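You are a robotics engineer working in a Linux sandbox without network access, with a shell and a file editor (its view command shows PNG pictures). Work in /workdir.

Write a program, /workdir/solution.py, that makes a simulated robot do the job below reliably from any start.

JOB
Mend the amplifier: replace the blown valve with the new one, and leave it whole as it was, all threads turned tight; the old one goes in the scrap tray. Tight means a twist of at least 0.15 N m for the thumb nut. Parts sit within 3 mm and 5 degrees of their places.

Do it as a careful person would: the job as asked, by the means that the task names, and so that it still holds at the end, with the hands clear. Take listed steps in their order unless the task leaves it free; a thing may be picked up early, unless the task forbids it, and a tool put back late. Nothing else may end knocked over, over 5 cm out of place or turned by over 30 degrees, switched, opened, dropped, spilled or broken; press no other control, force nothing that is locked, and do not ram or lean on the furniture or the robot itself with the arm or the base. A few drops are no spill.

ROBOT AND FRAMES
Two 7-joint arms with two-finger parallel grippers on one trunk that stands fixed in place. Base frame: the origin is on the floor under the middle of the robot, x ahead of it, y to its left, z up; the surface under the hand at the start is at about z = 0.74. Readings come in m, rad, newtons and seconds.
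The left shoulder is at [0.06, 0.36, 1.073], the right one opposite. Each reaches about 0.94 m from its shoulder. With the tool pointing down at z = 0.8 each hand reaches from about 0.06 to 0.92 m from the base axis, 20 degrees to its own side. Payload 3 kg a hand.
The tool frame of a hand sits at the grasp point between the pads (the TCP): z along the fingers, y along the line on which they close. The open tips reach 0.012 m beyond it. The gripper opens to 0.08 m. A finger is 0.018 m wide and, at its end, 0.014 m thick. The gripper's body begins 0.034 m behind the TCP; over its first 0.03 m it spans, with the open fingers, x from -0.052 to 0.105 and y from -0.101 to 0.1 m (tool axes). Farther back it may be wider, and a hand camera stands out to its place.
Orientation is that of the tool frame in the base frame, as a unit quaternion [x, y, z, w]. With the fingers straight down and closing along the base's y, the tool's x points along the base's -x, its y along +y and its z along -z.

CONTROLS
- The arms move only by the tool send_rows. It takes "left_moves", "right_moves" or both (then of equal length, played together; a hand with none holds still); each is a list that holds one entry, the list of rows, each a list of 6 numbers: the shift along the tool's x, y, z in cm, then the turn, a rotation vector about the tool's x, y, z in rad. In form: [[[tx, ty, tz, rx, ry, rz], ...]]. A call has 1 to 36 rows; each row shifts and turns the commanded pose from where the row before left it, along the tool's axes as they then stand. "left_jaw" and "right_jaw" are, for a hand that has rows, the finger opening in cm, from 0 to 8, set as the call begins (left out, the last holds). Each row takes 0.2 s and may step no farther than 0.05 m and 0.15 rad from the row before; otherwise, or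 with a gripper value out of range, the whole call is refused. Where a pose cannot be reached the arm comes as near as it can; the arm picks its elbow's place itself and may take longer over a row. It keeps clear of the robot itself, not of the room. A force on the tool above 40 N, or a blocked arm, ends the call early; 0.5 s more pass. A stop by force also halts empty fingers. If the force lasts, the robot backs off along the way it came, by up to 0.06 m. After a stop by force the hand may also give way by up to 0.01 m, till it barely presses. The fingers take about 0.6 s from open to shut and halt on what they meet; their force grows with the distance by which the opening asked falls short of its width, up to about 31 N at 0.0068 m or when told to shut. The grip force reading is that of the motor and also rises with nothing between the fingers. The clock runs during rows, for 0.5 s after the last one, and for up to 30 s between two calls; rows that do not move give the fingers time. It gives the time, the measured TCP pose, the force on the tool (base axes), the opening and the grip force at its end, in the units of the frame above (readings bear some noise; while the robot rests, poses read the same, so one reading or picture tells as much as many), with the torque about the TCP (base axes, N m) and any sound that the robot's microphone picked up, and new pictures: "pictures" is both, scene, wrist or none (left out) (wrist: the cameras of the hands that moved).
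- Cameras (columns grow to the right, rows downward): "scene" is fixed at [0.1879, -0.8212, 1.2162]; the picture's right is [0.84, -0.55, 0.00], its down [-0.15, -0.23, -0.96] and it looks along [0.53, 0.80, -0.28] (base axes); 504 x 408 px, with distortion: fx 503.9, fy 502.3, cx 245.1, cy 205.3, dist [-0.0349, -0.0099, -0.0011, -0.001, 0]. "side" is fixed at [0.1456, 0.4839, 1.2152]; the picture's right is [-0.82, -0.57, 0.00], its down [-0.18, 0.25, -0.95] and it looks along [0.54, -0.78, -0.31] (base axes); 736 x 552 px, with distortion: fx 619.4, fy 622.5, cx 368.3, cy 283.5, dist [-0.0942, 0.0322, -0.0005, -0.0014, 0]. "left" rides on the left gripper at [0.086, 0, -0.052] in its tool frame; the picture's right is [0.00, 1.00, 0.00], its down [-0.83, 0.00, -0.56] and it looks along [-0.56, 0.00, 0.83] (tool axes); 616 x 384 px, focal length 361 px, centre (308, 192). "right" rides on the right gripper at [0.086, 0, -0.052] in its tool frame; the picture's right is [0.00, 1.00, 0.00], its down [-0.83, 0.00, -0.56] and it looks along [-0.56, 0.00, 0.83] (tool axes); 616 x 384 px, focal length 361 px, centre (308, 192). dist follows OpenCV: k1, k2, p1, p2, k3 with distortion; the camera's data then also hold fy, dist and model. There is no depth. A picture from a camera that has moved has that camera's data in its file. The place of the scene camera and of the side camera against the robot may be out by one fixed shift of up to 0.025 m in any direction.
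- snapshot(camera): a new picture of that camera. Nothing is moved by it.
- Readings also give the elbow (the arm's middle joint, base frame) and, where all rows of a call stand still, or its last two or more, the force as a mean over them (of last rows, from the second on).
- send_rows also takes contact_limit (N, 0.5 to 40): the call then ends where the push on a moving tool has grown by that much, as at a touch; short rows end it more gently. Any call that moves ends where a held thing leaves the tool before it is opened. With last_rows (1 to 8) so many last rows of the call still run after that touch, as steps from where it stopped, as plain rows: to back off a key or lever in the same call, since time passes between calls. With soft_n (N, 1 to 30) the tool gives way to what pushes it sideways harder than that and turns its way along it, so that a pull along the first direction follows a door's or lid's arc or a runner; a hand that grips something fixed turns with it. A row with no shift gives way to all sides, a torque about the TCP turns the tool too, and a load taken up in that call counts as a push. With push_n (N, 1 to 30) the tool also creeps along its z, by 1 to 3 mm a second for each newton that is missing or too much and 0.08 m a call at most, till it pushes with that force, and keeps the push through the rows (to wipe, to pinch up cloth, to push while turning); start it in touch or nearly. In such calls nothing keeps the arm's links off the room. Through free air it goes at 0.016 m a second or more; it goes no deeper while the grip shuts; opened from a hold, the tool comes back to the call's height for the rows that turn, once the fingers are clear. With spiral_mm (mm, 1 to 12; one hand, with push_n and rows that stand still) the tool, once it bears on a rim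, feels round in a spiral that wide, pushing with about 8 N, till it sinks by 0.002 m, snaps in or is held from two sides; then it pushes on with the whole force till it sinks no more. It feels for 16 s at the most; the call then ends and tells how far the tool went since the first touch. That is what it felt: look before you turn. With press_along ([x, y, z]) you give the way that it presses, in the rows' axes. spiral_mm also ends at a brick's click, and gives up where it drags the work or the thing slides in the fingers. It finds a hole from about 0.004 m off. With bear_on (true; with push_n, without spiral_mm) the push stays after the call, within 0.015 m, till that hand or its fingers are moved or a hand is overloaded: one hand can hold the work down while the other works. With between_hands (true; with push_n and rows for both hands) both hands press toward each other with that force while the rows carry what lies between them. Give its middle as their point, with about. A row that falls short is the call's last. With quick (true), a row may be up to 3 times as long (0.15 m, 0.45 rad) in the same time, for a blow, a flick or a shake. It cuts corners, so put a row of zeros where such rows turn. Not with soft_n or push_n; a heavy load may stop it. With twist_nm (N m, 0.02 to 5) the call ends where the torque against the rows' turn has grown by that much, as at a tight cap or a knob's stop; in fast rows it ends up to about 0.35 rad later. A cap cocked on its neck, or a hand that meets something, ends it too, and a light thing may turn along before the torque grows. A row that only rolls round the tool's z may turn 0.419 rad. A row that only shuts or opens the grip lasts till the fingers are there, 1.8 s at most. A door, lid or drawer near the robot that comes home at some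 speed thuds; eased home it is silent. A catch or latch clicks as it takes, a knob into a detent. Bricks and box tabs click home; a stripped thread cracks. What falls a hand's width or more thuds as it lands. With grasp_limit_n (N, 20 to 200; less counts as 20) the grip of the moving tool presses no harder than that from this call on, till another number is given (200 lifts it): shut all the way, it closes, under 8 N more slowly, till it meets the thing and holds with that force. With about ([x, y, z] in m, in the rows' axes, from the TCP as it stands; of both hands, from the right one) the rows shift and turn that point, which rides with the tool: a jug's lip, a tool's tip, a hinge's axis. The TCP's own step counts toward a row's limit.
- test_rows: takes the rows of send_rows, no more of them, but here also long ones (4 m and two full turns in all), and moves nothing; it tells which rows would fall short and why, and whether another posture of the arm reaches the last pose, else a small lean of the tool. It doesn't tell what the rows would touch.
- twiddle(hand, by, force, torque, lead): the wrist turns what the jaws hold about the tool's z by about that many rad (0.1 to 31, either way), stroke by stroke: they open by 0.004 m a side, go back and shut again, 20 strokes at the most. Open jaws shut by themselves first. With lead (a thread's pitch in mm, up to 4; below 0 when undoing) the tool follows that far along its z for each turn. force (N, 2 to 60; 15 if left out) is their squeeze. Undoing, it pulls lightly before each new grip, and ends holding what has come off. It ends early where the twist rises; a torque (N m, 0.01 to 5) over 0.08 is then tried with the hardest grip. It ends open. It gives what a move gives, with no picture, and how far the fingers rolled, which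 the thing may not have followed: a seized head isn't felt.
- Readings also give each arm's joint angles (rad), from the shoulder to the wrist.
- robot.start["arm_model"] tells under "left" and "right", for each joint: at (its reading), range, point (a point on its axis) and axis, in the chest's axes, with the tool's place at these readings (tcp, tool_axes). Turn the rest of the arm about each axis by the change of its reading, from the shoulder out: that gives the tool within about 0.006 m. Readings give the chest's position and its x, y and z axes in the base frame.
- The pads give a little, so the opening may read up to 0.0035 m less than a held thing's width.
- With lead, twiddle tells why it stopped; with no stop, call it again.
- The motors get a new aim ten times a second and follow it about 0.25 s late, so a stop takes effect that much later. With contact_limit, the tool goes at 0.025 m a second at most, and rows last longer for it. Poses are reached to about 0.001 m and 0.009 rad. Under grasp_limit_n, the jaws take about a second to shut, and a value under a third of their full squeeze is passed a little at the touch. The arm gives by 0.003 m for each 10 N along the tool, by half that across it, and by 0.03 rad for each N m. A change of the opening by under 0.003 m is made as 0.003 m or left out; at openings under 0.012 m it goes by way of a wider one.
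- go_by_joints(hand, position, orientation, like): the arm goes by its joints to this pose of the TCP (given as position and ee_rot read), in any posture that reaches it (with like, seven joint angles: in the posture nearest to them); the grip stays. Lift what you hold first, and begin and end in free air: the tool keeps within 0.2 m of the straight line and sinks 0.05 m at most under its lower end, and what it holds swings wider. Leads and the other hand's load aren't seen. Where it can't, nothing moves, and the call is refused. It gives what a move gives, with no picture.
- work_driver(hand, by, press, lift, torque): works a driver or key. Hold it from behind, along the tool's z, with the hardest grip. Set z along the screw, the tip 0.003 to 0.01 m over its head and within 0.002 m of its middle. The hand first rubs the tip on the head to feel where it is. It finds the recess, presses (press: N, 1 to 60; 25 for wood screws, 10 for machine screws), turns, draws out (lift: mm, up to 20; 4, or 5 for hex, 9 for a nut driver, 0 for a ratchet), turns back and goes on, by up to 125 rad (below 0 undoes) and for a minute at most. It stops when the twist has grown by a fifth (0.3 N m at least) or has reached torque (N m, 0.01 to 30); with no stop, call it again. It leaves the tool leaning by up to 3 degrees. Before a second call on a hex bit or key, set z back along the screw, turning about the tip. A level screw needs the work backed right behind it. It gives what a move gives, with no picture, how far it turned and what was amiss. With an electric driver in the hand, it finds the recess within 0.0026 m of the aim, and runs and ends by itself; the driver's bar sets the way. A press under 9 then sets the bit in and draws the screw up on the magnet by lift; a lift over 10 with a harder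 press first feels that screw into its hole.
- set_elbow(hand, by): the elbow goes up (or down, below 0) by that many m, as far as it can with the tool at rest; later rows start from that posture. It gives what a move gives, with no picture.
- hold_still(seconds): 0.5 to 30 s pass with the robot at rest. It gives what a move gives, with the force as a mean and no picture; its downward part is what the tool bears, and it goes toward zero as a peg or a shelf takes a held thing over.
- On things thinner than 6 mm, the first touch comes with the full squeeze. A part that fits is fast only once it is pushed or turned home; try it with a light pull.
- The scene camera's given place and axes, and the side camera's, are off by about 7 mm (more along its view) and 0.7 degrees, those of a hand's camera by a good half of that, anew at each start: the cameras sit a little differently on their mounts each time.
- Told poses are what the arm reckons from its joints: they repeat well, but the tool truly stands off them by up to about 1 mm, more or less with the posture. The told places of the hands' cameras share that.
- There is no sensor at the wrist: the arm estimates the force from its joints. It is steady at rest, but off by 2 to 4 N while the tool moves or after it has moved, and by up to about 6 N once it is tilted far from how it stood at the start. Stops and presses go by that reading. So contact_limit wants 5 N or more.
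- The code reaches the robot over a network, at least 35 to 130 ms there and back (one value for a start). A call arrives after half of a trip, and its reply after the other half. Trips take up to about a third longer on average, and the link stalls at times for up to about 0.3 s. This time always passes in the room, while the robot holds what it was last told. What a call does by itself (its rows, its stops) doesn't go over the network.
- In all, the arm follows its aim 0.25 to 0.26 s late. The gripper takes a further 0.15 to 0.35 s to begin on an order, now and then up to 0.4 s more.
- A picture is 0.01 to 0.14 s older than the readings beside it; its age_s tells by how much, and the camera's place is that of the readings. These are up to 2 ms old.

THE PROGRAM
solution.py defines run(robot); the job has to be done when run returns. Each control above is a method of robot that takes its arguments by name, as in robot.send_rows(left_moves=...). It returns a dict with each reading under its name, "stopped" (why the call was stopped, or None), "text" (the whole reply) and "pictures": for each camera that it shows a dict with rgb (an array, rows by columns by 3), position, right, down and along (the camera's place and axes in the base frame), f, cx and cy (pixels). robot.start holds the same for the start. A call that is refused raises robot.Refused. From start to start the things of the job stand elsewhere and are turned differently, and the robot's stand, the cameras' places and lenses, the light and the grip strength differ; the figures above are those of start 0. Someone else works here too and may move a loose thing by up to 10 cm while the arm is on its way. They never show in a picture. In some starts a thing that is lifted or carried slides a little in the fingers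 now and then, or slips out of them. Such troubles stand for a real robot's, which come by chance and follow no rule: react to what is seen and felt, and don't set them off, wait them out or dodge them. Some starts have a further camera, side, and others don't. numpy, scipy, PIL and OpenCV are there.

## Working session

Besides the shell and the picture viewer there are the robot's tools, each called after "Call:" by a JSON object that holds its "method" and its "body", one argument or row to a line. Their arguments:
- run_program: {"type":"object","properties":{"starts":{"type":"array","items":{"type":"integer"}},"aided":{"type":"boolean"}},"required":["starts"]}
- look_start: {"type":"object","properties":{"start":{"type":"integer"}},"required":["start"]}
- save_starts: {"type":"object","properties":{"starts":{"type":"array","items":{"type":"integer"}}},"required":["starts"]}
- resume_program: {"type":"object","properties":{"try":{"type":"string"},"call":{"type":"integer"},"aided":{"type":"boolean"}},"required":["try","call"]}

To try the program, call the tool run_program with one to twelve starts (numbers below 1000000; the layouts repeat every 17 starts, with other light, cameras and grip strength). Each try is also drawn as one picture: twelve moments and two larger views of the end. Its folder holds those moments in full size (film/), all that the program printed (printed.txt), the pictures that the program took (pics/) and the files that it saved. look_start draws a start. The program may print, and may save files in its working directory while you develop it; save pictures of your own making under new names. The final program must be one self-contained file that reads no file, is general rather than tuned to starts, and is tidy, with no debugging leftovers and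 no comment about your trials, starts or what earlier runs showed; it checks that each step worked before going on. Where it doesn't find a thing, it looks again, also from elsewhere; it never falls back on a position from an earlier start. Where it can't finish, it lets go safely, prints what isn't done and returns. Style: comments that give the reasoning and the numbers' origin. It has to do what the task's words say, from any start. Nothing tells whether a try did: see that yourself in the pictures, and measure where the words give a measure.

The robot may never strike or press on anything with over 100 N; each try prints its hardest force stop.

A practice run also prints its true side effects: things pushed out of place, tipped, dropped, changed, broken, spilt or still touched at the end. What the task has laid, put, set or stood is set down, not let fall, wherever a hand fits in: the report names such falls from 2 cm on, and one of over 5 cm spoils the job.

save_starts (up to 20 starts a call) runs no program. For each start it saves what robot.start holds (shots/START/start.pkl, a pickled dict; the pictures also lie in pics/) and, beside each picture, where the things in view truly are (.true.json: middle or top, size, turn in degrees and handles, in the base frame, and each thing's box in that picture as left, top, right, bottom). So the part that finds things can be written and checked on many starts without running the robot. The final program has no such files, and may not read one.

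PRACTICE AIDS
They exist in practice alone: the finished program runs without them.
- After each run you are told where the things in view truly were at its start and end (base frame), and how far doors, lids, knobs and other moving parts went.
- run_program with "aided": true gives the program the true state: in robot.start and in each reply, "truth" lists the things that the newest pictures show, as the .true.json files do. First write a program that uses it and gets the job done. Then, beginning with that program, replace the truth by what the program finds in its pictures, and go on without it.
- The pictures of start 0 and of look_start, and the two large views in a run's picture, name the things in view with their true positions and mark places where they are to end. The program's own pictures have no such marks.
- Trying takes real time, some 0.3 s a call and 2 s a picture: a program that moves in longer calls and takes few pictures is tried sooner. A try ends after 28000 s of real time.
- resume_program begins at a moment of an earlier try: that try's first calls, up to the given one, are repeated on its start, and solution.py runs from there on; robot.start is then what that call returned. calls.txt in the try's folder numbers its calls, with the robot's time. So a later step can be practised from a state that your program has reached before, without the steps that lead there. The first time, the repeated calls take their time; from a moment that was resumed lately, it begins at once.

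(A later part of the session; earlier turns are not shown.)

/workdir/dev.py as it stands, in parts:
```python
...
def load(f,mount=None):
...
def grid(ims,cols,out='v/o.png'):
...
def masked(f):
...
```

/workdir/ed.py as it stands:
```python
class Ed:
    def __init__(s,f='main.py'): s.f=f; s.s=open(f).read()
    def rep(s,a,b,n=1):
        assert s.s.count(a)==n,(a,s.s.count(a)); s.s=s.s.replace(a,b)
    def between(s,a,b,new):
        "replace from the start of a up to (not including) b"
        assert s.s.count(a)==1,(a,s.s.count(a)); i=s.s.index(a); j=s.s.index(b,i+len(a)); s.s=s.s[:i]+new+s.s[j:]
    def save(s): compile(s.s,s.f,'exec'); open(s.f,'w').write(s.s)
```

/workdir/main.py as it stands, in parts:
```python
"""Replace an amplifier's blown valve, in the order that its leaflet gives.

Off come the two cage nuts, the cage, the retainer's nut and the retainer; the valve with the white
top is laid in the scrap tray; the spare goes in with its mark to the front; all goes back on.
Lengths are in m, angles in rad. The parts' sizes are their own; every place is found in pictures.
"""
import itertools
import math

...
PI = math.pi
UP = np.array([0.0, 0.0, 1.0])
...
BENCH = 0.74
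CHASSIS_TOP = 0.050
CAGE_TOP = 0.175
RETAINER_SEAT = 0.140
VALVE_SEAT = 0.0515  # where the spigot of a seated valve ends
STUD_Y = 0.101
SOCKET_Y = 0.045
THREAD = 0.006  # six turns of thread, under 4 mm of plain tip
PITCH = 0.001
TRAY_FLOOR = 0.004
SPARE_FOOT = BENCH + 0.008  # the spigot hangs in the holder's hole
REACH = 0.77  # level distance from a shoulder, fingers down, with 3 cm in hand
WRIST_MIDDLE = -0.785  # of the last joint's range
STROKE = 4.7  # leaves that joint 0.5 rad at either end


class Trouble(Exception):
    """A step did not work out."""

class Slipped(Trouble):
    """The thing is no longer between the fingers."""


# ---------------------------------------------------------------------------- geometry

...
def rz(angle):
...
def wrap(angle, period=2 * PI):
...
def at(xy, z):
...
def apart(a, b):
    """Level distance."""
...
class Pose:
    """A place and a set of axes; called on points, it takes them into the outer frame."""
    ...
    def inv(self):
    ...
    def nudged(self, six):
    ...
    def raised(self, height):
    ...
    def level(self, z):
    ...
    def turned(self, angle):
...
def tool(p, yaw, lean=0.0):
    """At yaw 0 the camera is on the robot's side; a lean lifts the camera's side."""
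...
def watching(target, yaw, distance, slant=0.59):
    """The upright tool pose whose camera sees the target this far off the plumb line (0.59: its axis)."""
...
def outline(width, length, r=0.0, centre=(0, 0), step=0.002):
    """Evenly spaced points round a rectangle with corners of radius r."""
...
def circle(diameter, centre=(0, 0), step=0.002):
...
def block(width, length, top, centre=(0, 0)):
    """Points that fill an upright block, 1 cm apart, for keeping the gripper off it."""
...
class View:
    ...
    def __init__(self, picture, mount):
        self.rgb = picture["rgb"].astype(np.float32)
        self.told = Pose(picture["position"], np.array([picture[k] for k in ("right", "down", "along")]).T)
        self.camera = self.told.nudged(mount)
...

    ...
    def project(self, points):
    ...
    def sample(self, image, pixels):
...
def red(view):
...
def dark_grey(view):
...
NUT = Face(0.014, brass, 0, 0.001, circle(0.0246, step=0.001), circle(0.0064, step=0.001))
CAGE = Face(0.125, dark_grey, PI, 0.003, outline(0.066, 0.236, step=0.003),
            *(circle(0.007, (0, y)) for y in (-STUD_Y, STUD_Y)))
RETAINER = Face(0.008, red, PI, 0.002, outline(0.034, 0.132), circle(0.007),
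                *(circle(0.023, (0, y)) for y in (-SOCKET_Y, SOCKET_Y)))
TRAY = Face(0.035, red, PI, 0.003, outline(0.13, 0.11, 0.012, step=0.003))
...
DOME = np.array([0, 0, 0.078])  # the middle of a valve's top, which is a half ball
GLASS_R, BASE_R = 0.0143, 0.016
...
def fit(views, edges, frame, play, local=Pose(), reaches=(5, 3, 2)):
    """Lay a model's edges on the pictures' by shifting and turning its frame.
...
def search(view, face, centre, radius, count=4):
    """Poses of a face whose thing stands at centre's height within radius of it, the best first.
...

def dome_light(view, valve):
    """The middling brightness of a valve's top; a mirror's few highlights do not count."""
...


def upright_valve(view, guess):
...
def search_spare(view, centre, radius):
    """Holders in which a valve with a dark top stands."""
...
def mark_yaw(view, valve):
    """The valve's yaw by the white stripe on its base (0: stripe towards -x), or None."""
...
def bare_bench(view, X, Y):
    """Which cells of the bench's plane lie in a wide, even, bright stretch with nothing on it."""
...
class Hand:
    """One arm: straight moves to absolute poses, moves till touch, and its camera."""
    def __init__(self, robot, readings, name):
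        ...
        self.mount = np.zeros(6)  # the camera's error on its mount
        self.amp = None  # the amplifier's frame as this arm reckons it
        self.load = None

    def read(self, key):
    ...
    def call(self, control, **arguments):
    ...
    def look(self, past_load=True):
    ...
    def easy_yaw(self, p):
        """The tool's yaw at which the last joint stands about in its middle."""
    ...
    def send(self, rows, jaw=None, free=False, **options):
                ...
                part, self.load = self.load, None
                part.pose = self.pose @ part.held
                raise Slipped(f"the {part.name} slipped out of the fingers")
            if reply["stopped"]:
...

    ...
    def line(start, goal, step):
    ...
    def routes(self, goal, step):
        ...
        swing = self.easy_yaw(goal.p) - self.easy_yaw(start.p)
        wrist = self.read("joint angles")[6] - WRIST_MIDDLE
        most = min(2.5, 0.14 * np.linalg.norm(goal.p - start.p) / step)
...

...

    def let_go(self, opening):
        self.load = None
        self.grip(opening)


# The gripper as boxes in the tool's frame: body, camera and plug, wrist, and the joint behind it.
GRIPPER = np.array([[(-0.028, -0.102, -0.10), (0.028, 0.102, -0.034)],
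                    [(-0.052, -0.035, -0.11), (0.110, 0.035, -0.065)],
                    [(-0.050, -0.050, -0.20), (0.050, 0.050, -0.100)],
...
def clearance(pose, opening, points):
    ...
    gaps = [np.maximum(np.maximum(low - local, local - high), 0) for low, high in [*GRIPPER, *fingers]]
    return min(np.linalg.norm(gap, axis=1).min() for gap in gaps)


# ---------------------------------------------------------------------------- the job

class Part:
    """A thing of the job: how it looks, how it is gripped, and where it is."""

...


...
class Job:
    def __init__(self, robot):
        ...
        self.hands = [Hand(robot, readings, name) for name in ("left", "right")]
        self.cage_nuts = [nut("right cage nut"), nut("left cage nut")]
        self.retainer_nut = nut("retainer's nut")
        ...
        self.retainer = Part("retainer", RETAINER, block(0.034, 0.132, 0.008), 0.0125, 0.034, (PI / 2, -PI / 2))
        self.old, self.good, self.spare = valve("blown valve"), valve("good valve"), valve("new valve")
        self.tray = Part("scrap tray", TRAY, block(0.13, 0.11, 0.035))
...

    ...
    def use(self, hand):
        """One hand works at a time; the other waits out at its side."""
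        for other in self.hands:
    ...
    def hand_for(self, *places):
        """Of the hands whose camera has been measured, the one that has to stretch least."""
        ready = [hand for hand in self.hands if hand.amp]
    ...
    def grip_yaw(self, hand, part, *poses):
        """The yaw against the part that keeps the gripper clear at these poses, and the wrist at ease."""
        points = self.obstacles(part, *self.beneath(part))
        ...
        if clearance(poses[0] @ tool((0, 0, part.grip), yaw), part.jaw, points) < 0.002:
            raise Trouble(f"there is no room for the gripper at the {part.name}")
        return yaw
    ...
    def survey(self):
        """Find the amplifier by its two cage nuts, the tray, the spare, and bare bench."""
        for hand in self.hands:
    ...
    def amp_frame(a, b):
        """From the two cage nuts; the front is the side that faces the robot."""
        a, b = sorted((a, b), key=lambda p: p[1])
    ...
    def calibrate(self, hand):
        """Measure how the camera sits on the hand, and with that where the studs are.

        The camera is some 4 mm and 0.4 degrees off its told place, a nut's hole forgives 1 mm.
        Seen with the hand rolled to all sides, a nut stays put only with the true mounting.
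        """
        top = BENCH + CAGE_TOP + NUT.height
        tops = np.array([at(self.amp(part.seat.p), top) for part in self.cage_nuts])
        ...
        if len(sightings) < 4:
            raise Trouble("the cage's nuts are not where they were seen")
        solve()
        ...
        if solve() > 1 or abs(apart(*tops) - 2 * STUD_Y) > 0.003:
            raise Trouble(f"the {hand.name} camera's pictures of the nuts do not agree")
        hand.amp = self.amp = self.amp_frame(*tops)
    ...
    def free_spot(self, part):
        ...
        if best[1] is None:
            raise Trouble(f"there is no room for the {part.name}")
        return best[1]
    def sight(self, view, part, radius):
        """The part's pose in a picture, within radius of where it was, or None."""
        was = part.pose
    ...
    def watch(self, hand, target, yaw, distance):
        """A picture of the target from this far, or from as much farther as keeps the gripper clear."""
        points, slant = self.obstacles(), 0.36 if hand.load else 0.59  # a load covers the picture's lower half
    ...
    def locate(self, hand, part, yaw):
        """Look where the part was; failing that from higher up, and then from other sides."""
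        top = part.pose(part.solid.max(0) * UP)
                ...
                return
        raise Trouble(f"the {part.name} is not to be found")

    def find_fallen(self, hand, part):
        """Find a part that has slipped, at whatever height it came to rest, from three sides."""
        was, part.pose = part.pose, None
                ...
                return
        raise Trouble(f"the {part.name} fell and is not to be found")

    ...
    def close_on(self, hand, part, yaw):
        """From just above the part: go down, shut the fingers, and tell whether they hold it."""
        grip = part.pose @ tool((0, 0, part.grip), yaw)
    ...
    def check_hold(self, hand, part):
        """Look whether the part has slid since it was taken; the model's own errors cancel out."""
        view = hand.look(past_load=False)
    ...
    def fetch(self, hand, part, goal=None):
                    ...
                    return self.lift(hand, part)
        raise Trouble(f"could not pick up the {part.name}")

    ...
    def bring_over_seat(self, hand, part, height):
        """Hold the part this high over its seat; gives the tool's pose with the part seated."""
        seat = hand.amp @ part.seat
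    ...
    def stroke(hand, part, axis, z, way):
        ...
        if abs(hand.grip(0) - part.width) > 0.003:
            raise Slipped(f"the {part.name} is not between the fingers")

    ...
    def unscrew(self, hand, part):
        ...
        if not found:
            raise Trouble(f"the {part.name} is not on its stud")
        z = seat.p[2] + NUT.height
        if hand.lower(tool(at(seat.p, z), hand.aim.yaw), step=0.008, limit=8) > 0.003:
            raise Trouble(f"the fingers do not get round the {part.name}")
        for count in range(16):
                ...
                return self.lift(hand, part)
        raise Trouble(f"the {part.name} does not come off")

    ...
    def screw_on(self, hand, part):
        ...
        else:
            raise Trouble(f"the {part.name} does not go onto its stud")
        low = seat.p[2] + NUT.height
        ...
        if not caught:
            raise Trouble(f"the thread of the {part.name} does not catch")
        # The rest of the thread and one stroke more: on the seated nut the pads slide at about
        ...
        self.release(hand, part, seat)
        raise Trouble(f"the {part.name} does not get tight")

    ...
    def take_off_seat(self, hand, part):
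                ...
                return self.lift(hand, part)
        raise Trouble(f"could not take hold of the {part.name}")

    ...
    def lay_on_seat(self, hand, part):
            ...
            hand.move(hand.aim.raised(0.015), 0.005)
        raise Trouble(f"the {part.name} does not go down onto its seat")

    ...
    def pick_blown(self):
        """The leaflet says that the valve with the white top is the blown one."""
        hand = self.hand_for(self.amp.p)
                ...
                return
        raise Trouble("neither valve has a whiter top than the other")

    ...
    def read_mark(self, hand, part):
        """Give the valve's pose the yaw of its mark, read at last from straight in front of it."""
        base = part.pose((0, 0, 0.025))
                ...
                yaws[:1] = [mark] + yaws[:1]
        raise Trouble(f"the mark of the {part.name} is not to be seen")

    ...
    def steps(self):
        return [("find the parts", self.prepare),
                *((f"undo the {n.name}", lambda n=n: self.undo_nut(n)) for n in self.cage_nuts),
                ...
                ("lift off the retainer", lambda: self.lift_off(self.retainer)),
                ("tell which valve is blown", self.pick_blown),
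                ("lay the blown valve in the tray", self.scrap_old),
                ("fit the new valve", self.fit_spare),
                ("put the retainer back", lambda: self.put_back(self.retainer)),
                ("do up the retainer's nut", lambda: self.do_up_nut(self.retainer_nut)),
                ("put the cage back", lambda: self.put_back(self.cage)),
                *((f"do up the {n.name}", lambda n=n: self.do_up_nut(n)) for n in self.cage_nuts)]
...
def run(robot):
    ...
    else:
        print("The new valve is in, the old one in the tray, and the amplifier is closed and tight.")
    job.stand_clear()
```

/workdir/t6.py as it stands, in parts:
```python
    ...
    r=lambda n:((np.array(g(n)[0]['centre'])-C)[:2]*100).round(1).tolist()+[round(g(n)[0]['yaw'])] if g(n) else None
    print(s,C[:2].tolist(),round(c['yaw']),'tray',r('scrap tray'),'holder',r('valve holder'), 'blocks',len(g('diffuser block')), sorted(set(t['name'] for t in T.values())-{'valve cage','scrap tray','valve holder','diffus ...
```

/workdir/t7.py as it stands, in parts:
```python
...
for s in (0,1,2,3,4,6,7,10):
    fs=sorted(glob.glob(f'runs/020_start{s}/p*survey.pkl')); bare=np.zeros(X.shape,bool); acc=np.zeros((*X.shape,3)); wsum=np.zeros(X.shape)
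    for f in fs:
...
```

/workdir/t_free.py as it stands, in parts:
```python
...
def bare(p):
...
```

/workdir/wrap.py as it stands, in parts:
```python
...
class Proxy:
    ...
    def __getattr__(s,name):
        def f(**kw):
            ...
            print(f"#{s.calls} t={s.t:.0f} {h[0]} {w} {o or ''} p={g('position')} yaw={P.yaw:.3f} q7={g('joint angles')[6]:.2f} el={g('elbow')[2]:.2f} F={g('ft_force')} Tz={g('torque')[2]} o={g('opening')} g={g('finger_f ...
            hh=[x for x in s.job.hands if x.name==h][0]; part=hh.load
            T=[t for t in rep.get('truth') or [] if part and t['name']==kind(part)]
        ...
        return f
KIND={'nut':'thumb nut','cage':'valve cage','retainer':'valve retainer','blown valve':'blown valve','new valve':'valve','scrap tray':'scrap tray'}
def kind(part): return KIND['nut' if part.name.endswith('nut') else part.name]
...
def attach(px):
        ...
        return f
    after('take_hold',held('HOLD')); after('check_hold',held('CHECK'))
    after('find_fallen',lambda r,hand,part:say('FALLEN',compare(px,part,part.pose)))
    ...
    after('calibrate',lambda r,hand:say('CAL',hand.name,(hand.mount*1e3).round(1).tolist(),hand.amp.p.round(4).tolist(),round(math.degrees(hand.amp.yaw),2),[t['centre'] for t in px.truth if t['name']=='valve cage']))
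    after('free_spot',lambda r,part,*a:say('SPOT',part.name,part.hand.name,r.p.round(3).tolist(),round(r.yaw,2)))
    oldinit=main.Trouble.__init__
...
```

```bash
cd /workdir && cat > e1.py <<'EOF'
from ed import Ed
e=Ed()
e.rep('import itertools\n','import contextlib\nimport itertools\n')
e.rep('''STROKE = 4.7  # leaves that joint 0.5 rad at either end
''','''STROKE = 4.7  # leaves that joint 0.5 rad at either end
TRIES = 6  # for each step
''')
e.rep('''class Slipped(Trouble):
    """The thing is no longer between the fingers."""


''','''class Slipped(Trouble):
    """The part is no longer between the fingers."""


''')
# panel
e.rep('''def dome_light(view, valve):''','''def on_front(y, z):
    """A grid of points on the amplifier's front, which bears a dark red panel in a pale frame."""
    return np.array([(FRONT, a, b) for a in y for b in z])


PANEL = on_front(np.linspace(-0.12, 0.12, 17), (0.024, 0.04))  # its upper half shows over the tray
FRAME = np.vstack([on_front(np.linspace(-0.12, 0.12, 9), [0.049]), on_front((-0.131, 0.131), (0.024, 0.032, 0.04))])


def panel_edges(eye):
    top, ends = on_front(np.linspace(-0.12, 0.12, 60), [0.044]), on_front((-0.1255, 0.1255), np.linspace(0.02, 0.041, 15))
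    return np.vstack([top, ends]), np.repeat([[0, 1.0, 0], UP], (len(top), len(ends)), 0)


def search_panel(view, was):
    """The amplifier's frame by its panel, within 0.12 m and 30 degrees of where it was, or None."""
    colour = red(view)
    shifts = np.array(list(itertools.product(np.arange(-0.12, 0.121, 0.004), repeat=2))) @ np.eye(3)[:2]
    guesses = []
    for yaw in np.radians(np.arange(-30, 31, 2)):
        pose = was.turned(yaw)
        within, around = (view.sample(colour, view.project(pose(p) + shifts[:, None])).mean(1) for p in (PANEL, FRAME))
        guesses.append(((within - around).max(), Pose(pose.p + shifts[(within - around).argmax()], pose.R)))
    score, guess = max(guesses, key=lambda g: g[0])
    pose = fit([view], panel_edges, guess, (0.005, 0.005, 0, 0, 0, 0.05), reaches=(4, 3, 2, 2))
    return pose if score > 0.4 and pose.support > 0.6 else None


def dome_light(view, valve):''')
e.rep('''CHASSIS_TOP = 0.050
''','''FRONT = -0.043
CHASSIS_TOP = 0.050
''')
e.rep('''        self.amp = None  # the amplifier's frame as this arm reckons it
''','''        self.amp = None  # the amplifier's frame as this arm reckons it
        self.panel = None  # where this camera sees the panel in that frame
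''')
e.rep('''                part.pose = self.pose @ part.held
''','''                part.pose, part.lost = self.pose @ part.held, True
''')
e.rep('''[(-0.052, -0.035, -0.11), (0.110, 0.035, -0.065)]''','''[(-0.052, -0.025, -0.11), (0.105, 0.025, -0.036)]''')
e.rep('''    return min(np.linalg.norm(gap, axis=1).min() for gap in gaps)''','''    return min(np.linalg.norm(gap, axis=1).min(initial=1.0) for gap in gaps)''')
i=e.s.index('# ---------------------------------------------------------------------------- the job')
e.s=e.s[:i]+open('job_part.py').read()
e.save()
EOF
cat > job_part.py <<'EOF'
# ---------------------------------------------------------------------------- the job

class Part:
    """A thing of the job: how it looks, how it is gripped, and where it is."""

    def __init__(self, name, face, solid, grip=0.0, width=0.0, yaws=(), edges=None, clear=0.025):
        self.name, self.face, self.solid = name, face, solid
        self.edges = edges or face.edges  # those that show while it is held
        self.grip, self.width, self.yaws = grip, width, yaws  # the TCP's height over the foot; yaws to grip at
        self.jaw = width + 0.02
        self.top = solid[:, 2].max()
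        self.hang = max(grip, 0.012)  # how far it, or the finger tips, reach below the TCP
        self.clear = clear  # the lift that frees it from its seat
        self.pose = None  # where it stands
        self.held = None  # its pose in the tool's frame
        self.seat = None  # where it belongs, in the amplifier's frame
        self.spot = None  # where it waits
        self.seated = False
        self.risen = 0.0  # how far up its thread a nut is
        self.lost = False


def nut(name):
    return Part(name, NUT, block(0.025, 0.025, 0.014), NUT.height, 0.024, np.arange(12) * PI / 6)


def valve(name):
    # The glass has flats 22.5 degrees apart; gripped across two of them it does not twist.
    # On a diagonal the gripper clears the studs, and no stud hides the valve from the camera.
    return Part(name, None, block(0.03, 0.03, 0.092), 0.075, 0.0275, np.radians([45, -45, 135, -135]), valve_edges)


# The chassis, the transformers behind the cage, and the three studs.
AMPLIFIER = np.vstack([block(0.16, 0.268, CHASSIS_TOP, (0.037, 0)), block(0.065, 0.18, 0.133, (0.077, 0)),
                       block(0.006, 0.006, 0.158), *(block(0.006, 0.006, 0.185, (0, y)) for y in (-STUD_Y, STUD_Y))])
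CELL = 0.005  # of the bench's map


class Job:
    def __init__(self, robot):
        self.failures = (Trouble, robot.Refused)
        readings = dict(robot.start)
        self.hands = [Hand(robot, readings, name) for name in ("left", "right")]
        self.active = self.hands[0]
        self.cage_nuts = [nut("right cage nut"), nut("left cage nut")]
        self.retainer_nut = nut("retainer's nut")
        self.cage = Part("cage", CAGE, np.vstack([block(0.066, 0.236, 0.125), block(0.014, 0.066, 0.149)]),
                         0.140, 0.014, (PI / 2, -PI / 2), held_cage_edges, clear=0.145)
        self.retainer = Part("retainer", RETAINER, block(0.034, 0.132, 0.008), 0.0125, 0.034, (PI / 2, -PI / 2))
        self.old, self.good, self.spare = valve("blown valve"), valve("good valve"), valve("new valve")
        self.tray = Part("scrap tray", TRAY, block(0.13, 0.11, 0.035))
        self.nuts = [*self.cage_nuts, self.retainer_nut]
        self.parts = [*self.nuts, self.cage, self.retainer, self.old, self.good, self.spare, self.tray]
        for part, y, z in ((self.cage_nuts[0], -STUD_Y, CAGE_TOP), (self.cage_nuts[1], STUD_Y, CAGE_TOP),
                           (self.cage, 0, CHASSIS_TOP), (self.retainer, 0, RETAINER_SEAT),
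                           (self.retainer_nut, 0, RETAINER_SEAT + RETAINER.height),
                           (self.old, -SOCKET_Y, VALVE_SEAT), (self.good, SOCKET_Y, VALVE_SEAT)):
            part.seat, part.seated = Pose((0, y, z)), True
        self.amp = None
        self.X, self.Y = np.meshgrid(np.arange(0.2, 0.9, CELL), np.arange(-0.7, 0.7, CELL), indexing="ij")
        self.bare = np.zeros(self.X.shape, bool)
        self.inland = None  # each cell's distance from the bench's edge
        self.clutter = np.zeros((0, 3))

    # -- hands

    def use(self, hand):
        """One hand works at a time; the other waits out at its side."""
        for other in self.hands:
            if other is not hand and apart(other.pose.p, other.rest.p) > 0.02:
                other.travel(other.rest)
        self.active = hand
        return hand

    def nearest(self, *places):
        """Of the hands whose camera has been measured, the one that has to stretch least."""
        return min((hand for hand in self.hands if hand.amp), key=lambda hand: max(map(hand.distance, places)))

    def obstacles(self, *but):
        return np.vstack([self.amp(AMPLIFIER)] + [p.pose(p.solid) for p in self.parts if p.pose and p not in but])

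    @staticmethod
    def grip_room(grip, part, points):
        """The gripper's clearance in a grip from above; what lies under its tips is not in the way."""
        near = (points[:, 2] > grip.p[2] - 0.011) & (np.hypot(*(points - grip.p).T[:2]) < 0.2)
        return clearance(grip, part.jaw, points[near])

    def grip_yaw(self, hand, part, *poses):
        """The yaw against the part that keeps the gripper clear at these poses, and the wrist at ease."""
        points = self.obstacles(part)

        def merit(yaw):
            grips = [pose @ tool((0, 0, part.grip), yaw) for pose in poses]
            known, unknown = (min(0.012, *(self.grip_room(grip, part, p) for grip in grips)) for p in (points, self.clutter))
            strain = max(abs(wrap(grip.yaw - hand.easy_yaw(grip.p))) for grip in grips)
            return 2 * known + 0.5 * unknown - 0.001 * strain - 0.01 * (strain > 2.6)

        yaw = max(part.yaws, key=merit)
        if self.grip_room(poses[0] @ tool((0, 0, part.grip), yaw), part, points) < 0.002:
            raise Trouble(f"there is no room for the gripper at the {part.name}")
        return yaw

    # -- the bench and the amplifier

    def survey(self):
        """Find the amplifier by its two cage nuts, the tray, the spare, and bare bench."""
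        best = {}
        for places in (((0.58, 0.17), (0.34, 0.2)), ((0.48, 0.0), (0.66, 0.3)), ((0.45, 0.45), (0.68, 0.1))):
            for hand, (x, y) in itertools.product(self.hands, places):
                self.use(hand).travel(tool((x, y * hand.side, 1.17), 0), jaw=0.08)
                view = hand.look()
                self.bare |= bare_bench(view, self.X, self.Y)
                middle = at((x + 0.15, y * hand.side), BENCH)
                for key, found in (("amplifier", self.search_amp(view, middle, 0.35)),
                                   ("tray", [t for t in search(view, TRAY, middle, 0.35) if t.score > 0.55]),
                                   ("spare", search_spare(view, middle, 0.35))):
                    if found and (key not in best or found[0].score > best[key].score):
                        best[key] = found[0]
            if len(best) == 3:
                self.amp, self.tray.pose, self.spare.pose = best["amplifier"], best["tray"], best["spare"]
                return
        raise Trouble(f"of the amplifier, the tray and the spare, only these are to be seen: {sorted(best)}")

    @staticmethod
    def amp_frame(a, b):
        """From the two cage nuts; the front is the side that faces the robot."""
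        a, b = sorted((a, b), key=lambda p: p[1])
        return Pose(at((a + b) / 2, BENCH), rz(math.atan2(a[0] - b[0], b[1] - a[1])))

    def search_amp(self, view, centre, radius):
        """Pairs of nuts that lie as far apart as the studs, on a dark plate; a red panel speaks for them."""
        found = []
        for a, b in itertools.combinations(search(view, NUT, at(centre, BENCH + CAGE_TOP), radius, count=8), 2):
            amp = self.amp_frame(a.p, b.p)
            plate = view.project(amp(np.c_[outline(0.03, 0.15), np.full(180, CAGE_TOP)]))
            amp.score = a.score + b.score + view.sample(red(view), view.project(amp(PANEL))).mean()
            if abs(apart(a.p, b.p) - 2 * STUD_Y) < 0.015 and view.sample(dark_grey(view), plate).mean() > 0.4:
                found.append(amp)
        return sorted(found, key=lambda pose: -pose.score)

    def calibrate(self, hand):
        """Measure how the camera sits on the hand, and with that where the studs are.

        The camera is some 4 mm and 0.4 degrees off its told place, more along its view, and a
        nut's hole forgives 1 mm. Seen with the hand rolled to all sides, a nut stays put only
        with the true mounting.
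        """
        top = BENCH + CAGE_TOP + NUT.height
        tops = np.array([at(self.amp(part.seat.p), top) for part in self.cage_nuts])
        sightings = []

        def misses(x):
            out = [x[:6] / [0.003, 0.003, 0.008, 0.006, 0.006, 0.006], [(apart(x[6:], x[8:]) - 2 * STUD_Y) / 0.0005]]
            for view, i, pixel in sightings:
                view.camera = view.told.nudged(x[:6])
                out.append((view.project(at(x[6 + 2 * i:], top)) - pixel) / 0.5)
            return np.concatenate(out)

        def sight(pose):
            """Add a picture and solve anew; gives the middling miss in pixels."""
            hand.travel(pose, jaw=0.08)
            view = hand.look()
            for i, p in enumerate(tops):
                for found in search(view, NUT, p - NUT.height * UP, 0.025, count=1):
                    found = fit([view], NUT.edges, found, (0.005, 0.005, 0.01, 0, 0, 0))
                    if found.support > 0.7:
                        sightings.append((view, i, view.project(found(NUT.height * UP))))
            if not sightings:
                raise Trouble("the cage's nuts are not where they were seen")
            x = least_squares(misses, np.r_[hand.mount, tops[:, :2].ravel()], x_scale=0.001, loss="soft_l1").x
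            hand.mount, tops[:, :2] = x[:6], x[6:].reshape(2, 2)
            return 0.5 * np.median(abs(misses(x)[7:]))

        self.use(hand)
        for swing, distance in ((0, 0.26), (0.8, 0.26), (-0.8, 0.26), (0, 0.18)):
            miss = sight(watching(tops.mean(0), self.amp.yaw + swing, distance))
        for p, swing in itertools.product(tops, (-2.1, -0.7, 0.7, 2.1)):
            if hand.distance(p) < REACH:
                miss = sight(tool(p + 0.045 * UP, hand.easy_yaw(p) + swing))
        if len(sightings) < 8 or miss > 1 or abs(apart(*tops) - 2 * STUD_Y) > 0.003:
            raise Trouble(f"the {hand.name} camera's pictures of the nuts do not agree")
        hand.amp = self.amp_frame(*tops)
        panel = self.see_panel(hand)
        hand.panel = panel and hand.amp.inv() @ panel

    def see_panel(self, hand):
        return search_panel(self.watch(hand, hand.amp((FRONT, 0, 0.03)), hand.amp.yaw, 0.38), hand.amp)

    def follow_amp(self, hand):
        """If the amplifier has been shifted, shift all that is known of it likewise."""
        panel = hand.panel and self.see_panel(hand)
        motion = panel and panel @ (hand.amp @ hand.panel).inv()
        if motion and max(apart(p, motion(p)) for p in hand.amp(PANEL)) > 0.001:  # less is the picture's noise
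            for owner in (self, *self.hands):
                owner.amp = owner.amp and motion @ owner.amp
            for part in self.parts:
                if part.seated:
                    part.pose = motion @ part.pose

    def map_bench(self):
        """Tell the bench from the drop before it; what stands on it unknown may be 0.11 m tall."""
        # Behind its edge all is bench, and a gap of up to 0.2 m in that edge is a thing on it.
        bench = np.maximum.accumulate(cv2.morphologyEx(self.bare.astype(np.uint8), cv2.MORPH_CLOSE, np.ones((1, 41))))
        self.inland = cv2.distanceTransform(bench, cv2.DIST_L2, 5) * CELL
        unknown = bench * ~self.bare * (self.distances(self.obstacles()) > 0.04)
        unknown = cv2.morphologyEx(unknown, cv2.MORPH_OPEN, np.ones((5, 5)))[::3, ::3] > 0
        x, y = self.X[::3, ::3][unknown], self.Y[::3, ::3][unknown]
        self.clutter = np.vstack([np.c_[x, y, np.full(len(x), BENCH + z)] for z in (0.03, 0.07, 0.11)])

    def cells(self, points):
        cells = np.round((points[:, :2] - [self.X[0, 0], self.Y[0, 0]]) / CELL).astype(int)
        return tuple(np.clip(cells, 0, np.array(self.X.shape) - 1).T)

    def distances(self, points):
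        """Each cell's level distance from the nearest of the points."""
        empty = np.ones(self.X.shape, np.uint8)
        empty[self.cells(points)] = 0
        return cv2.distanceTransform(empty, cv2.DIST_L2, 5) * CELL

    def free_spot(self, part):
        """Bare bench near a part's seat, with room for the gripper, and bench all the way there."""
        home = self.amp(part.seat.p)
        shoulder = self.nearest(home).shoulder
        waiting = [other.spot(other.solid) for other in self.parts if other.spot and other is not part]
        points = np.vstack([self.obstacles(part), self.clutter, *waiting])
        room = np.minimum(cv2.distanceTransform(self.bare.astype(np.uint8), cv2.DIST_L2, 5) * CELL, self.inland - 0.03)
        room = np.minimum(room, self.distances(points) - 0.005)
        if part is self.cage:  # so tall a thing must leave the hand room at the spare, and to lean over the tray
            room = np.minimum(room, self.distances(np.array([self.tray.pose.p, self.spare.pose.p])) - 0.16)
        stretch = np.hypot(self.X - shoulder[0], self.Y - shoulder[1])
        choices = []
        for yaw in self.amp.yaw + (np.arange(-1, 3) * PI / 4 if part.face.period else np.zeros(1)):
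            foot = np.zeros((61, 61), np.uint8)
            foot[tuple(np.round(Pose(R=rz(yaw))(part.solid)[:, :2] / CELL).astype(int).T + 30)] = 1
            margin = cv2.erode(room.astype(np.float32), foot, borderValue=0)
            merit = np.minimum(margin, 0.04) - 0.1 * np.hypot(self.X - home[0], self.Y - home[1]) - 0.002 * abs(yaw)
            merit -= 0.5 * np.maximum(stretch - (REACH - 0.1), 0)  # it may be moved by 0.1 m meanwhile
            fits = (margin > 0.01) & (stretch > 0.3) & (stretch < REACH)
            choices += [(merit[i, j], self.X[i, j], self.Y[i, j], yaw) for i, j in 2 * np.argwhere(fits[::2, ::2])]
        for _, x, y, yaw in sorted(choices, reverse=True):
            spot = Pose((x, y, BENCH), rz(yaw))
            if (self.inland[self.cells(np.linspace(home, spot.p, 20))].min() > 0.04 and
                    any(self.grip_room(spot @ tool((0, 0, part.grip), a), part, points) > 0.025 for a in part.yaws)):
                return spot
        raise Trouble(f"there is no room for the {part.name}")

    def prepare(self):
        self.survey()
        near, far = sorted(self.hands, key=lambda hand: hand.distance(self.amp.p))
        self.calibrate(near)
        self.amp = near.amp
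        for part in self.parts:
            if part.seated:
                part.pose = self.amp @ part.seat
        if min(far.distance(part.pose.p) for part in self.cage_nuts) < REACH:
            with contextlib.suppress(Trouble):  # the nearer hand may well do it alone
                self.calibrate(far)
        self.map_bench()
        for part in (self.cage, self.retainer, *self.nuts):
            part.spot = self.free_spot(part)

    # -- finding a part

    def sight(self, view, part, radius):
        """The part's pose in a picture, within radius of where it was, or None."""
        was = part.pose
        if part is self.spare and was.p[2] < BENCH + 0.03:
            found = [Pose(pose.p, was.R) for pose in search_spare(view, was.p, radius)]
        elif not part.face:
            found = [f for f in [upright_valve(view, was)] if f.support > 0.4]
        else:
            found = [f for f in search(view, part.face, was.p, radius) if not self.is_other_nut(part, f)]
            if part.face.period:  # a half turn looks the same
                found = [f.turned(wrap(f.yaw - was.yaw, PI) + was.yaw - f.yaw) for f in found]
        return found[0] if found else None

    def is_other_nut(self, part, pose):
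        return part in self.nuts and any(n is not part and apart(pose.p, n.pose.p) < 0.015 for n in self.nuts)

    def watch(self, hand, target, yaw, distance):
        """A picture of the target from this far, or from as much farther as keeps the gripper clear."""
        points = np.vstack([self.obstacles(), self.clutter])
        slant = 0.36 if hand.load else 0.59  # a load covers the picture's lower half
        while clearance(watching(target, yaw, distance, slant), 0.08, points) < 0.02:
            distance += 0.02
        hand.travel(watching(target, yaw, distance, slant), jaw=None if hand.load else 0.08)
        return hand.look()

    def views(self, hand, target, yaw, stands):
        """Pictures from those of the stands, each a swing round the target and a distance, that are in reach."""
        for swing, distance in stands:
            try:
                yield self.watch(hand, target, yaw + swing, distance)
            except Slipped:
                raise
            except Trouble:
                continue

    def locate(self, hand, part, yaw):
        """Look where the part was; failing that from higher up, and then from other sides."""
        stands = (0, 0.33), (0, 0.4), (1.2, 0.4), (-1.2, 0.4), (0, 0.45)
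        for view, radius in zip(self.views(hand, part.pose(part.top * UP), yaw, stands), (0.04, 0.16, 0.2, 0.2, 0.3)):
            found = self.sight(view, part, radius)
            if found:
                part.pose = found
                return
        part.lost = part is not self.tray
        raise Trouble(f"the {part.name} is not to be found")

    def find_fallen(self, hand, part):
        """Find a part that has slipped, at whatever height it came to rest, from three sides."""
        was, target = part.pose, at(part.pose.p, BENCH + 0.05)
        for distance, radius in ((0.33, 0.08), (0.42, 0.25)):
            views = list(self.views(hand, target, hand.easy_yaw(target), [(a, distance) for a in (0, 0.9, -0.9)]))
            guesses = []
            for z in np.arange(BENCH, was.p[2] + 0.005, 0.008):
                if part.face:
                    guesses += [pose for view in views for pose in search(view, part.face, at(was.p, z), radius, 2)]
                elif views:
                    guesses.append(Pose(at(was.p, z)))
            edges = part.face.edges if part.face else part.edges
            found = [fit(views, edges, guess, (0.005, 0.005, 0.005, 0.05, 0.05, 0.05), reaches=(8, 5, 3, 2))
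                     for guess in guesses]
            found = [f for f in found if f.support > 0.55 and not self.is_other_nut(part, f)]
            if found:
                pose = max(found, key=lambda f: f.support)
                period = part.face.period if part.face else 0
                # Three views give the height to 2 mm; what it may lie on gives it exactly.
                floors = BENCH + np.array([0, TRAY_FLOOR, CHASSIS_TOP, CAGE_TOP, part.seat.p[2]])
                floor = floors[abs(floors - pose.p[2]).argmin()]
                z = floor if abs(floor - pose.p[2]) < 0.003 else pose.p[2]
                part.pose = Pose(at(pose.p, z), rz(was.yaw + (wrap(pose.yaw - was.yaw, period) if period else 0)))
                part.lost = False
                return
        raise Trouble(f"the {part.name} fell and is not to be found")

    # -- taking and putting

    def take(self, part, goal):
        """Get a part into a hand that reaches its goal, from wherever it is by now; gives that hand."""
        if self.active.load:
            return self.active
        hand = self.use(self.nearest(part.pose.p, goal.p))
        if not part.seated:
            self.fetch(hand, part, goal)
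        elif part in self.nuts:
            self.unscrew(hand, part)
        else:
            self.take_off_seat(hand, part)
        return hand

    def fetch(self, hand, part, goal):
        """Pick up a loose part, in a grip that also suits its goal."""
        if part.lost:
            self.find_fallen(hand, part)
        goals = [] if part in self.nuts else [goal]  # a nut may be put down turned any way
        for _ in range(3):
            self.locate(hand, part, part.pose.yaw + self.grip_yaw(hand, part, part.pose, *goals))
            if part is self.spare:
                self.read_mark(hand, part)
            yaw = self.grip_yaw(hand, part, part.pose, *goals)
            hand.travel(part.pose @ tool((0, 0, part.top + 0.04), yaw), jaw=part.jaw)
            found = self.sight(hand.look(), part, 0.012)
            if found:  # or else it has been moved meanwhile
                part.pose = found
                if self.close_on(hand, part, yaw):
                    return self.lift(hand, part)
        raise Trouble(f"could not pick up the {part.name}")

    def take_off_seat(self, hand, part):
        part.pose = Pose(hand.amp(part.seat.p), part.pose.R)
        yaw = self.grip_yaw(hand, part, part.pose)
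        hand.travel(part.pose @ tool((0, 0, part.top + 0.04), yaw), jaw=part.jaw)
        if not self.close_on(hand, part, yaw):
            raise Trouble(f"could not take hold of the {part.name}")
        self.lift(hand, part)

    def close_on(self, hand, part, yaw):
        """From just above the part: go down, shut the fingers, and tell whether they hold it."""
        grip = part.pose @ tool((0, 0, part.grip), yaw)
        hand.move(grip.level(hand.aim.p[2]), jaw=part.jaw, exact=True)
        if hand.lower(grip, step=0.008, limit=8) < 0.003 and abs(hand.grip(0) - part.width) < 0.003:
            return True
        hand.grip(part.jaw)
        hand.move(hand.aim.raised(0.05), 0.015)
        return False

    def lift(self, hand, part):
        """Note how the part sits in the fingers, and raise it: slowly while it is on a stud or in a hole."""
        view, stood, seated, z = hand.look(), part.pose, part.seated, hand.pose.p[2]
        # The pads have drawn it to their middle and squared it; only its place along them is open.
        local = hand.pose.inv() @ stood
        local.p[1] = 0
        part.held = hand.pose.inv() @ fit([view], part.edges, hand.pose, (0.003, 0.001, 0, 0, 0, 0.02), local, (12, 6, 3, 2))
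        part.first_held, part.first_seen = part.held, self.seen_in_hand(view, hand, part)
        hand.load, part.pose, part.seated = part, None, False
        hand.send(hand.line(hand.aim, hand.aim.raised(0.014), 0.002))
        if hand.pose.p[2] - z < 0.008:
            hand.send(hand.line(hand.aim, hand.aim.level(z), 0.002))
            self.release(hand, part, stood, seated)
            raise Trouble(f"the {part.name} does not come up")
        hand.move(hand.aim.level(z + part.clear), 0.015)

    @staticmethod
    def seen_in_hand(view, hand, part, starts=((0, 0),)):
        """A part slides downward and tips about the pads; one picture could not tell more motions apart."""
        fits = [fit([view], part.edges, hand.pose.nudged(np.array([0, 0, z, 0, pitch, 0])),
                    (0.0002, 0.0005, 0.004, 0.01, 0.08, 0.01), part.held, (6, 3, 2)) for z, pitch in starts]
        best = max(fits, key=lambda pose: pose.support)
        pose = hand.pose.inv() @ best
        pose.support = best.support
        return pose

    def check_hold(self, hand, part):
        """Look whether the part has slid since it was taken; the model's own errors cancel out."""
        view = hand.look(past_load=False)
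        seen = self.seen_in_hand(view, hand, part)
        if seen.support < 0.85 * part.first_seen.support:
            seen = self.seen_in_hand(view, hand, part, itertools.product(0.002 * np.arange(-1, 6), 0.1 * np.arange(-2, 3)))
        part.held = seen @ part.first_seen.inv() @ part.first_held

    @staticmethod
    def release(hand, part, pose, seated=False):
        hand.load, part.pose, part.seated = None, pose, seated
        hand.grip(part.jaw)
        hand.move(hand.aim.raised(0.045), 0.015)

    def put_aside(self, part):
        self.set_down(self.take(part, part.spot), part)

    def set_down(self, hand, part):
        """Stand the held part on its spot, and see that it stands there."""
        yaw = part.spot.yaw + self.grip_yaw(hand, part, part.spot)
        spot = part.spot.turned(yaw - (part.spot @ part.held.inv()).yaw)
        hand.travel((spot @ part.held.inv()).raised(0.03))
        self.check_hold(hand, part)
        goal = spot @ part.held.inv()
        hand.move(goal.raised(0.018), 0.01)
        if hand.lower(goal, 0.008) > 0.01:
            self.bare &= self.distances(spot(part.solid)) > 0.02
            part.spot = self.free_spot(part)
            raise Trouble(f"something lies where the {part.name} was to wait")
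        self.release(hand, part, spot)
        if not self.sight(hand.look(), part, 0.012):
            self.locate(hand, part, yaw)

    def bring_over_seat(self, hand, part, height):
        """Hold the part this high over its seat; gives the tool's pose with the part seated."""
        seat = hand.amp @ part.seat
        if part in self.nuts:
            seat = seat.turned(hand.easy_yaw(seat.p) - (seat @ part.held.inv()).yaw)
        hand.travel((seat @ part.held.inv()).raised(max(height + 0.01, part.clear)))
        self.check_hold(hand, part)
        goal = seat @ part.held.inv()
        if part.clear > height + 0.02:
            hand.move(goal.raised(part.clear))
            if hand.lower(goal.raised(height + 0.004), step=0.01, limit=8) > 0.01:
                raise Trouble(f"the {part.name} meets something on its way down")
            self.check_hold(hand, part)
            goal = seat @ part.held.inv()
        hand.move(goal.raised(height), 0.01, exact=True)
        return goal

    def put_back(self, part):
        """The retainer or the cage, over its studs and down to its seat."""
        hand = self.take(part, self.amp @ part.seat)
        for _ in range(2):
            goal = self.bring_over_seat(hand, part, 0.014)
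            high = hand.lower(goal, 0.005)
            if high > 0.003:  # it rests on the tip of a stud
                hand.push(6, spiral_mm=3)
                high = hand.lower(Pose(at(hand.aim.p, goal.p[2]), hand.aim.R), 0.005)
            if high < 0.003:
                return self.release(hand, part, hand.amp @ part.seat, seated=True)
            hand.move(hand.aim.raised(0.015), 0.005)
        raise Trouble(f"the {part.name} does not go down onto its seat")

    # -- threads

    def straddle(self, hand, part):
        """Bring the open fingers round a nut on its stud."""
        part.pose = (hand.amp @ part.seat).raised(part.risen)
        grip = tool(part.pose(NUT.height * UP), hand.easy_yaw(part.pose.p))
        hand.travel(grip.raised(0.045), jaw=part.jaw, exact=True)
        if not self.sight(hand.look(), part, 0.01):
            raise Trouble(f"the {part.name} is not on its stud")
        if hand.lower(grip, step=0.008, limit=8) > 0.003:
            raise Trouble(f"the fingers do not get round the {part.name}")

    @staticmethod
    def regrip(hand, part, way):
        """Open, wind the wrist back for a stroke that does up (way 1) or undoes (-1), and shut."""
        hand.grip(0.037)
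        top = hand.amp(part.seat.p) + (part.risen + NUT.height) * UP
        hand.send(hand.line(hand.aim, tool(top, hand.aim.yaw), 0.005), free=True)
        # The left arm's last joint counts the other way round.
        wind = -hand.side * (WRIST_MIDDLE - hand.read("joint angles")[6]) - way * STROKE / 2
        hand.send(hand.rolls(wind) or [[0] * 6], free=True)
        if abs(hand.grip(0) - part.width) > 0.003:
            raise Trouble(f"the {part.name} is not between the fingers")

    @staticmethod
    def stroke(hand, part, way):
        """Turn the gripped nut and follow it along its thread."""
        risen = np.clip(part.risen - way * STROKE / (2 * PI) * PITCH, 0, THREAD + 0.0005)
        half = hand.rolls(way * STROKE / 2)
        if hand.send(half + [[0, 0, 100 * (part.risen - risen), 0, 0, 0]] + half)["stopped"]:
            raise Trouble(f"the hand met something while it turned the {part.name}")
        part.risen = risen

    @staticmethod
    def comes_away(hand):
        """Pull by 3 mm, which is 10 N on a thing that is fast."""
        z = hand.pose.p[2]
        hand.shift(0.003)
        if hand.pose.p[2] - z < 0.0013:
            hand.shift(-0.003)
            return False
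        hand.shift(0.002)
        if hand.pose.p[2] - z > 0.003:
            return True
        hand.shift(-0.005)
        return False

    def unscrew(self, hand, part):
        self.straddle(hand, part)
        for _ in range(16):  # twice what the thread takes
            self.regrip(hand, part, -1)
            self.stroke(hand, part, -1)
            if part.risen > 0.7 * THREAD and self.comes_away(hand):
                part.pose, part.seated = Pose(at(part.pose.p, hand.pose.p[2] - NUT.height)), False
                return self.lift(hand, part)
        raise Trouble(f"the {part.name} does not come off")

    def start_thread(self, hand, part):
        """Drop the nut over its stud's plain tip, and turn it till a pull does not lift it."""
        for _ in range(2):
            goal = self.bring_over_seat(hand, part, 0.014).raised(THREAD)
            high = hand.lower(goal, 0.003, step=0.001)
            if high > 0.002:  # it stands on the stud's tip
                hand.push(6, spiral_mm=3)
                high = hand.pose.p[2] - goal.p[2]
            if abs(high) < 0.002:
                break
            hand.move(hand.aim.raised(0.012), 0.005)
        else:
            raise Trouble(f"the {part.name} does not go onto its stud")
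        hand.load, part.pose = None, (hand.amp @ part.seat).raised(THREAD)
        for _ in range(4):
            part.risen = THREAD
            self.regrip(hand, part, 1)
            hand.shift(-0.0015)  # some 5 N, to make the thread catch
            self.stroke(hand, part, 1)
            hand.shift(0.0015)
            if not self.comes_away(hand):
                part.seated = True
                return
            hand.shift(-0.005)
        raise Trouble(f"the thread of the {part.name} does not catch")

    def do_up(self, part):
        seat = self.amp @ part.seat
        if part.seated:
            hand = self.use(self.nearest(seat.p))
            self.straddle(hand, part)
        else:
            hand = self.take(part, seat)
            self.start_thread(hand, part)
        for _ in range(5):
            # The rest of the thread and one stroke more: on the seated nut the pads slide at about
            # 0.23 N m, so that stroke leaves it tight and cannot strip it.
            for _ in range(1 + math.ceil(part.risen / PITCH * 2 * PI / STROKE)):
                self.regrip(hand, part, 1)
                self.stroke(hand, part, 1)
            hand.grip(0.037)
            hand.move(tool(hand.amp(part.seat(NUT.height * UP)), hand.easy_yaw(seat.p)))
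            reply = hand.call("twiddle", hand=hand.name, by=2, force=15, torque=0.2, lead=1000 * PITCH)
            hand.aim = hand.pose
            if "twist" in (reply["stopped"] or ""):
                return self.release(hand, part, seat, seated=True)
        raise Trouble(f"the {part.name} does not get tight")

    # -- valves

    def pick_blown(self):
        """The leaflet says that the valve with the white top is the blown one."""
        hand = self.use(self.nearest(self.amp.p))
        stands = (0, 0.2), (0.5, 0.2), (-0.5, 0.2)
        for view in self.views(hand, hand.amp((0, 0, VALVE_SEAT + DOME[2])), hand.amp.yaw, stands):
            light = [dome_light(view, hand.amp @ part.seat) for part in (self.old, self.good)]
            if max(light) > 1.6 * min(light):
                if light[1] > light[0]:
                    self.old.seat, self.good.seat = self.good.seat, self.old.seat
                self.old.pose, self.good.pose = hand.amp @ self.old.seat, hand.amp @ self.good.seat
                self.spare.seat = self.old.seat
                return
        raise Trouble("neither valve has a whiter top than the other")

    def laying_poses(self, hand, part):
        """Tool poses that have a valve aslant with its foot on the tray's floor, the best first.

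        The gripper is too thick to lay it flat. At 48 degrees it still clears the rim by 6 mm,
        and the valve's middle, 32 mm from its base's edge, is only 18 mm above where it will lie.
        """
        tray, points, lean = self.tray.pose, np.vstack([self.obstacles(self.tray), self.clutter]), math.radians(48)
        middle = tray((0, 0, TRAY_FLOOR + 0.032 * math.cos(lean) + BASE_R * math.sin(lean)))
        outward = hand.easy_yaw(tray.p) + hand.side
        poses = []
        for swing in np.radians(np.arange(0, 360, 15)):
            way = tray.yaw + swing
            pose = tool((0, 0, 0), way + PI, lean)
            pose.p = middle + rz(way) @ [0.012, 0, 0] - pose(part.held((0, 0, 0.046)))  # it settles backward
            room = min(0.062 - 0.032 * abs(math.cos(swing)), 0.052 - 0.032 * abs(math.sin(swing))) - BASE_R
            gap = clearance(pose, part.jaw, points)
            if gap > 0.005:
                poses.append((min(gap, 0.025) + room - 0.012 * abs(wrap(way - outward)), pose))
        return [pose for _, pose in sorted(poses, key=lambda x: -x[0])]

    def scrap_old(self):
        if not self.active.load:
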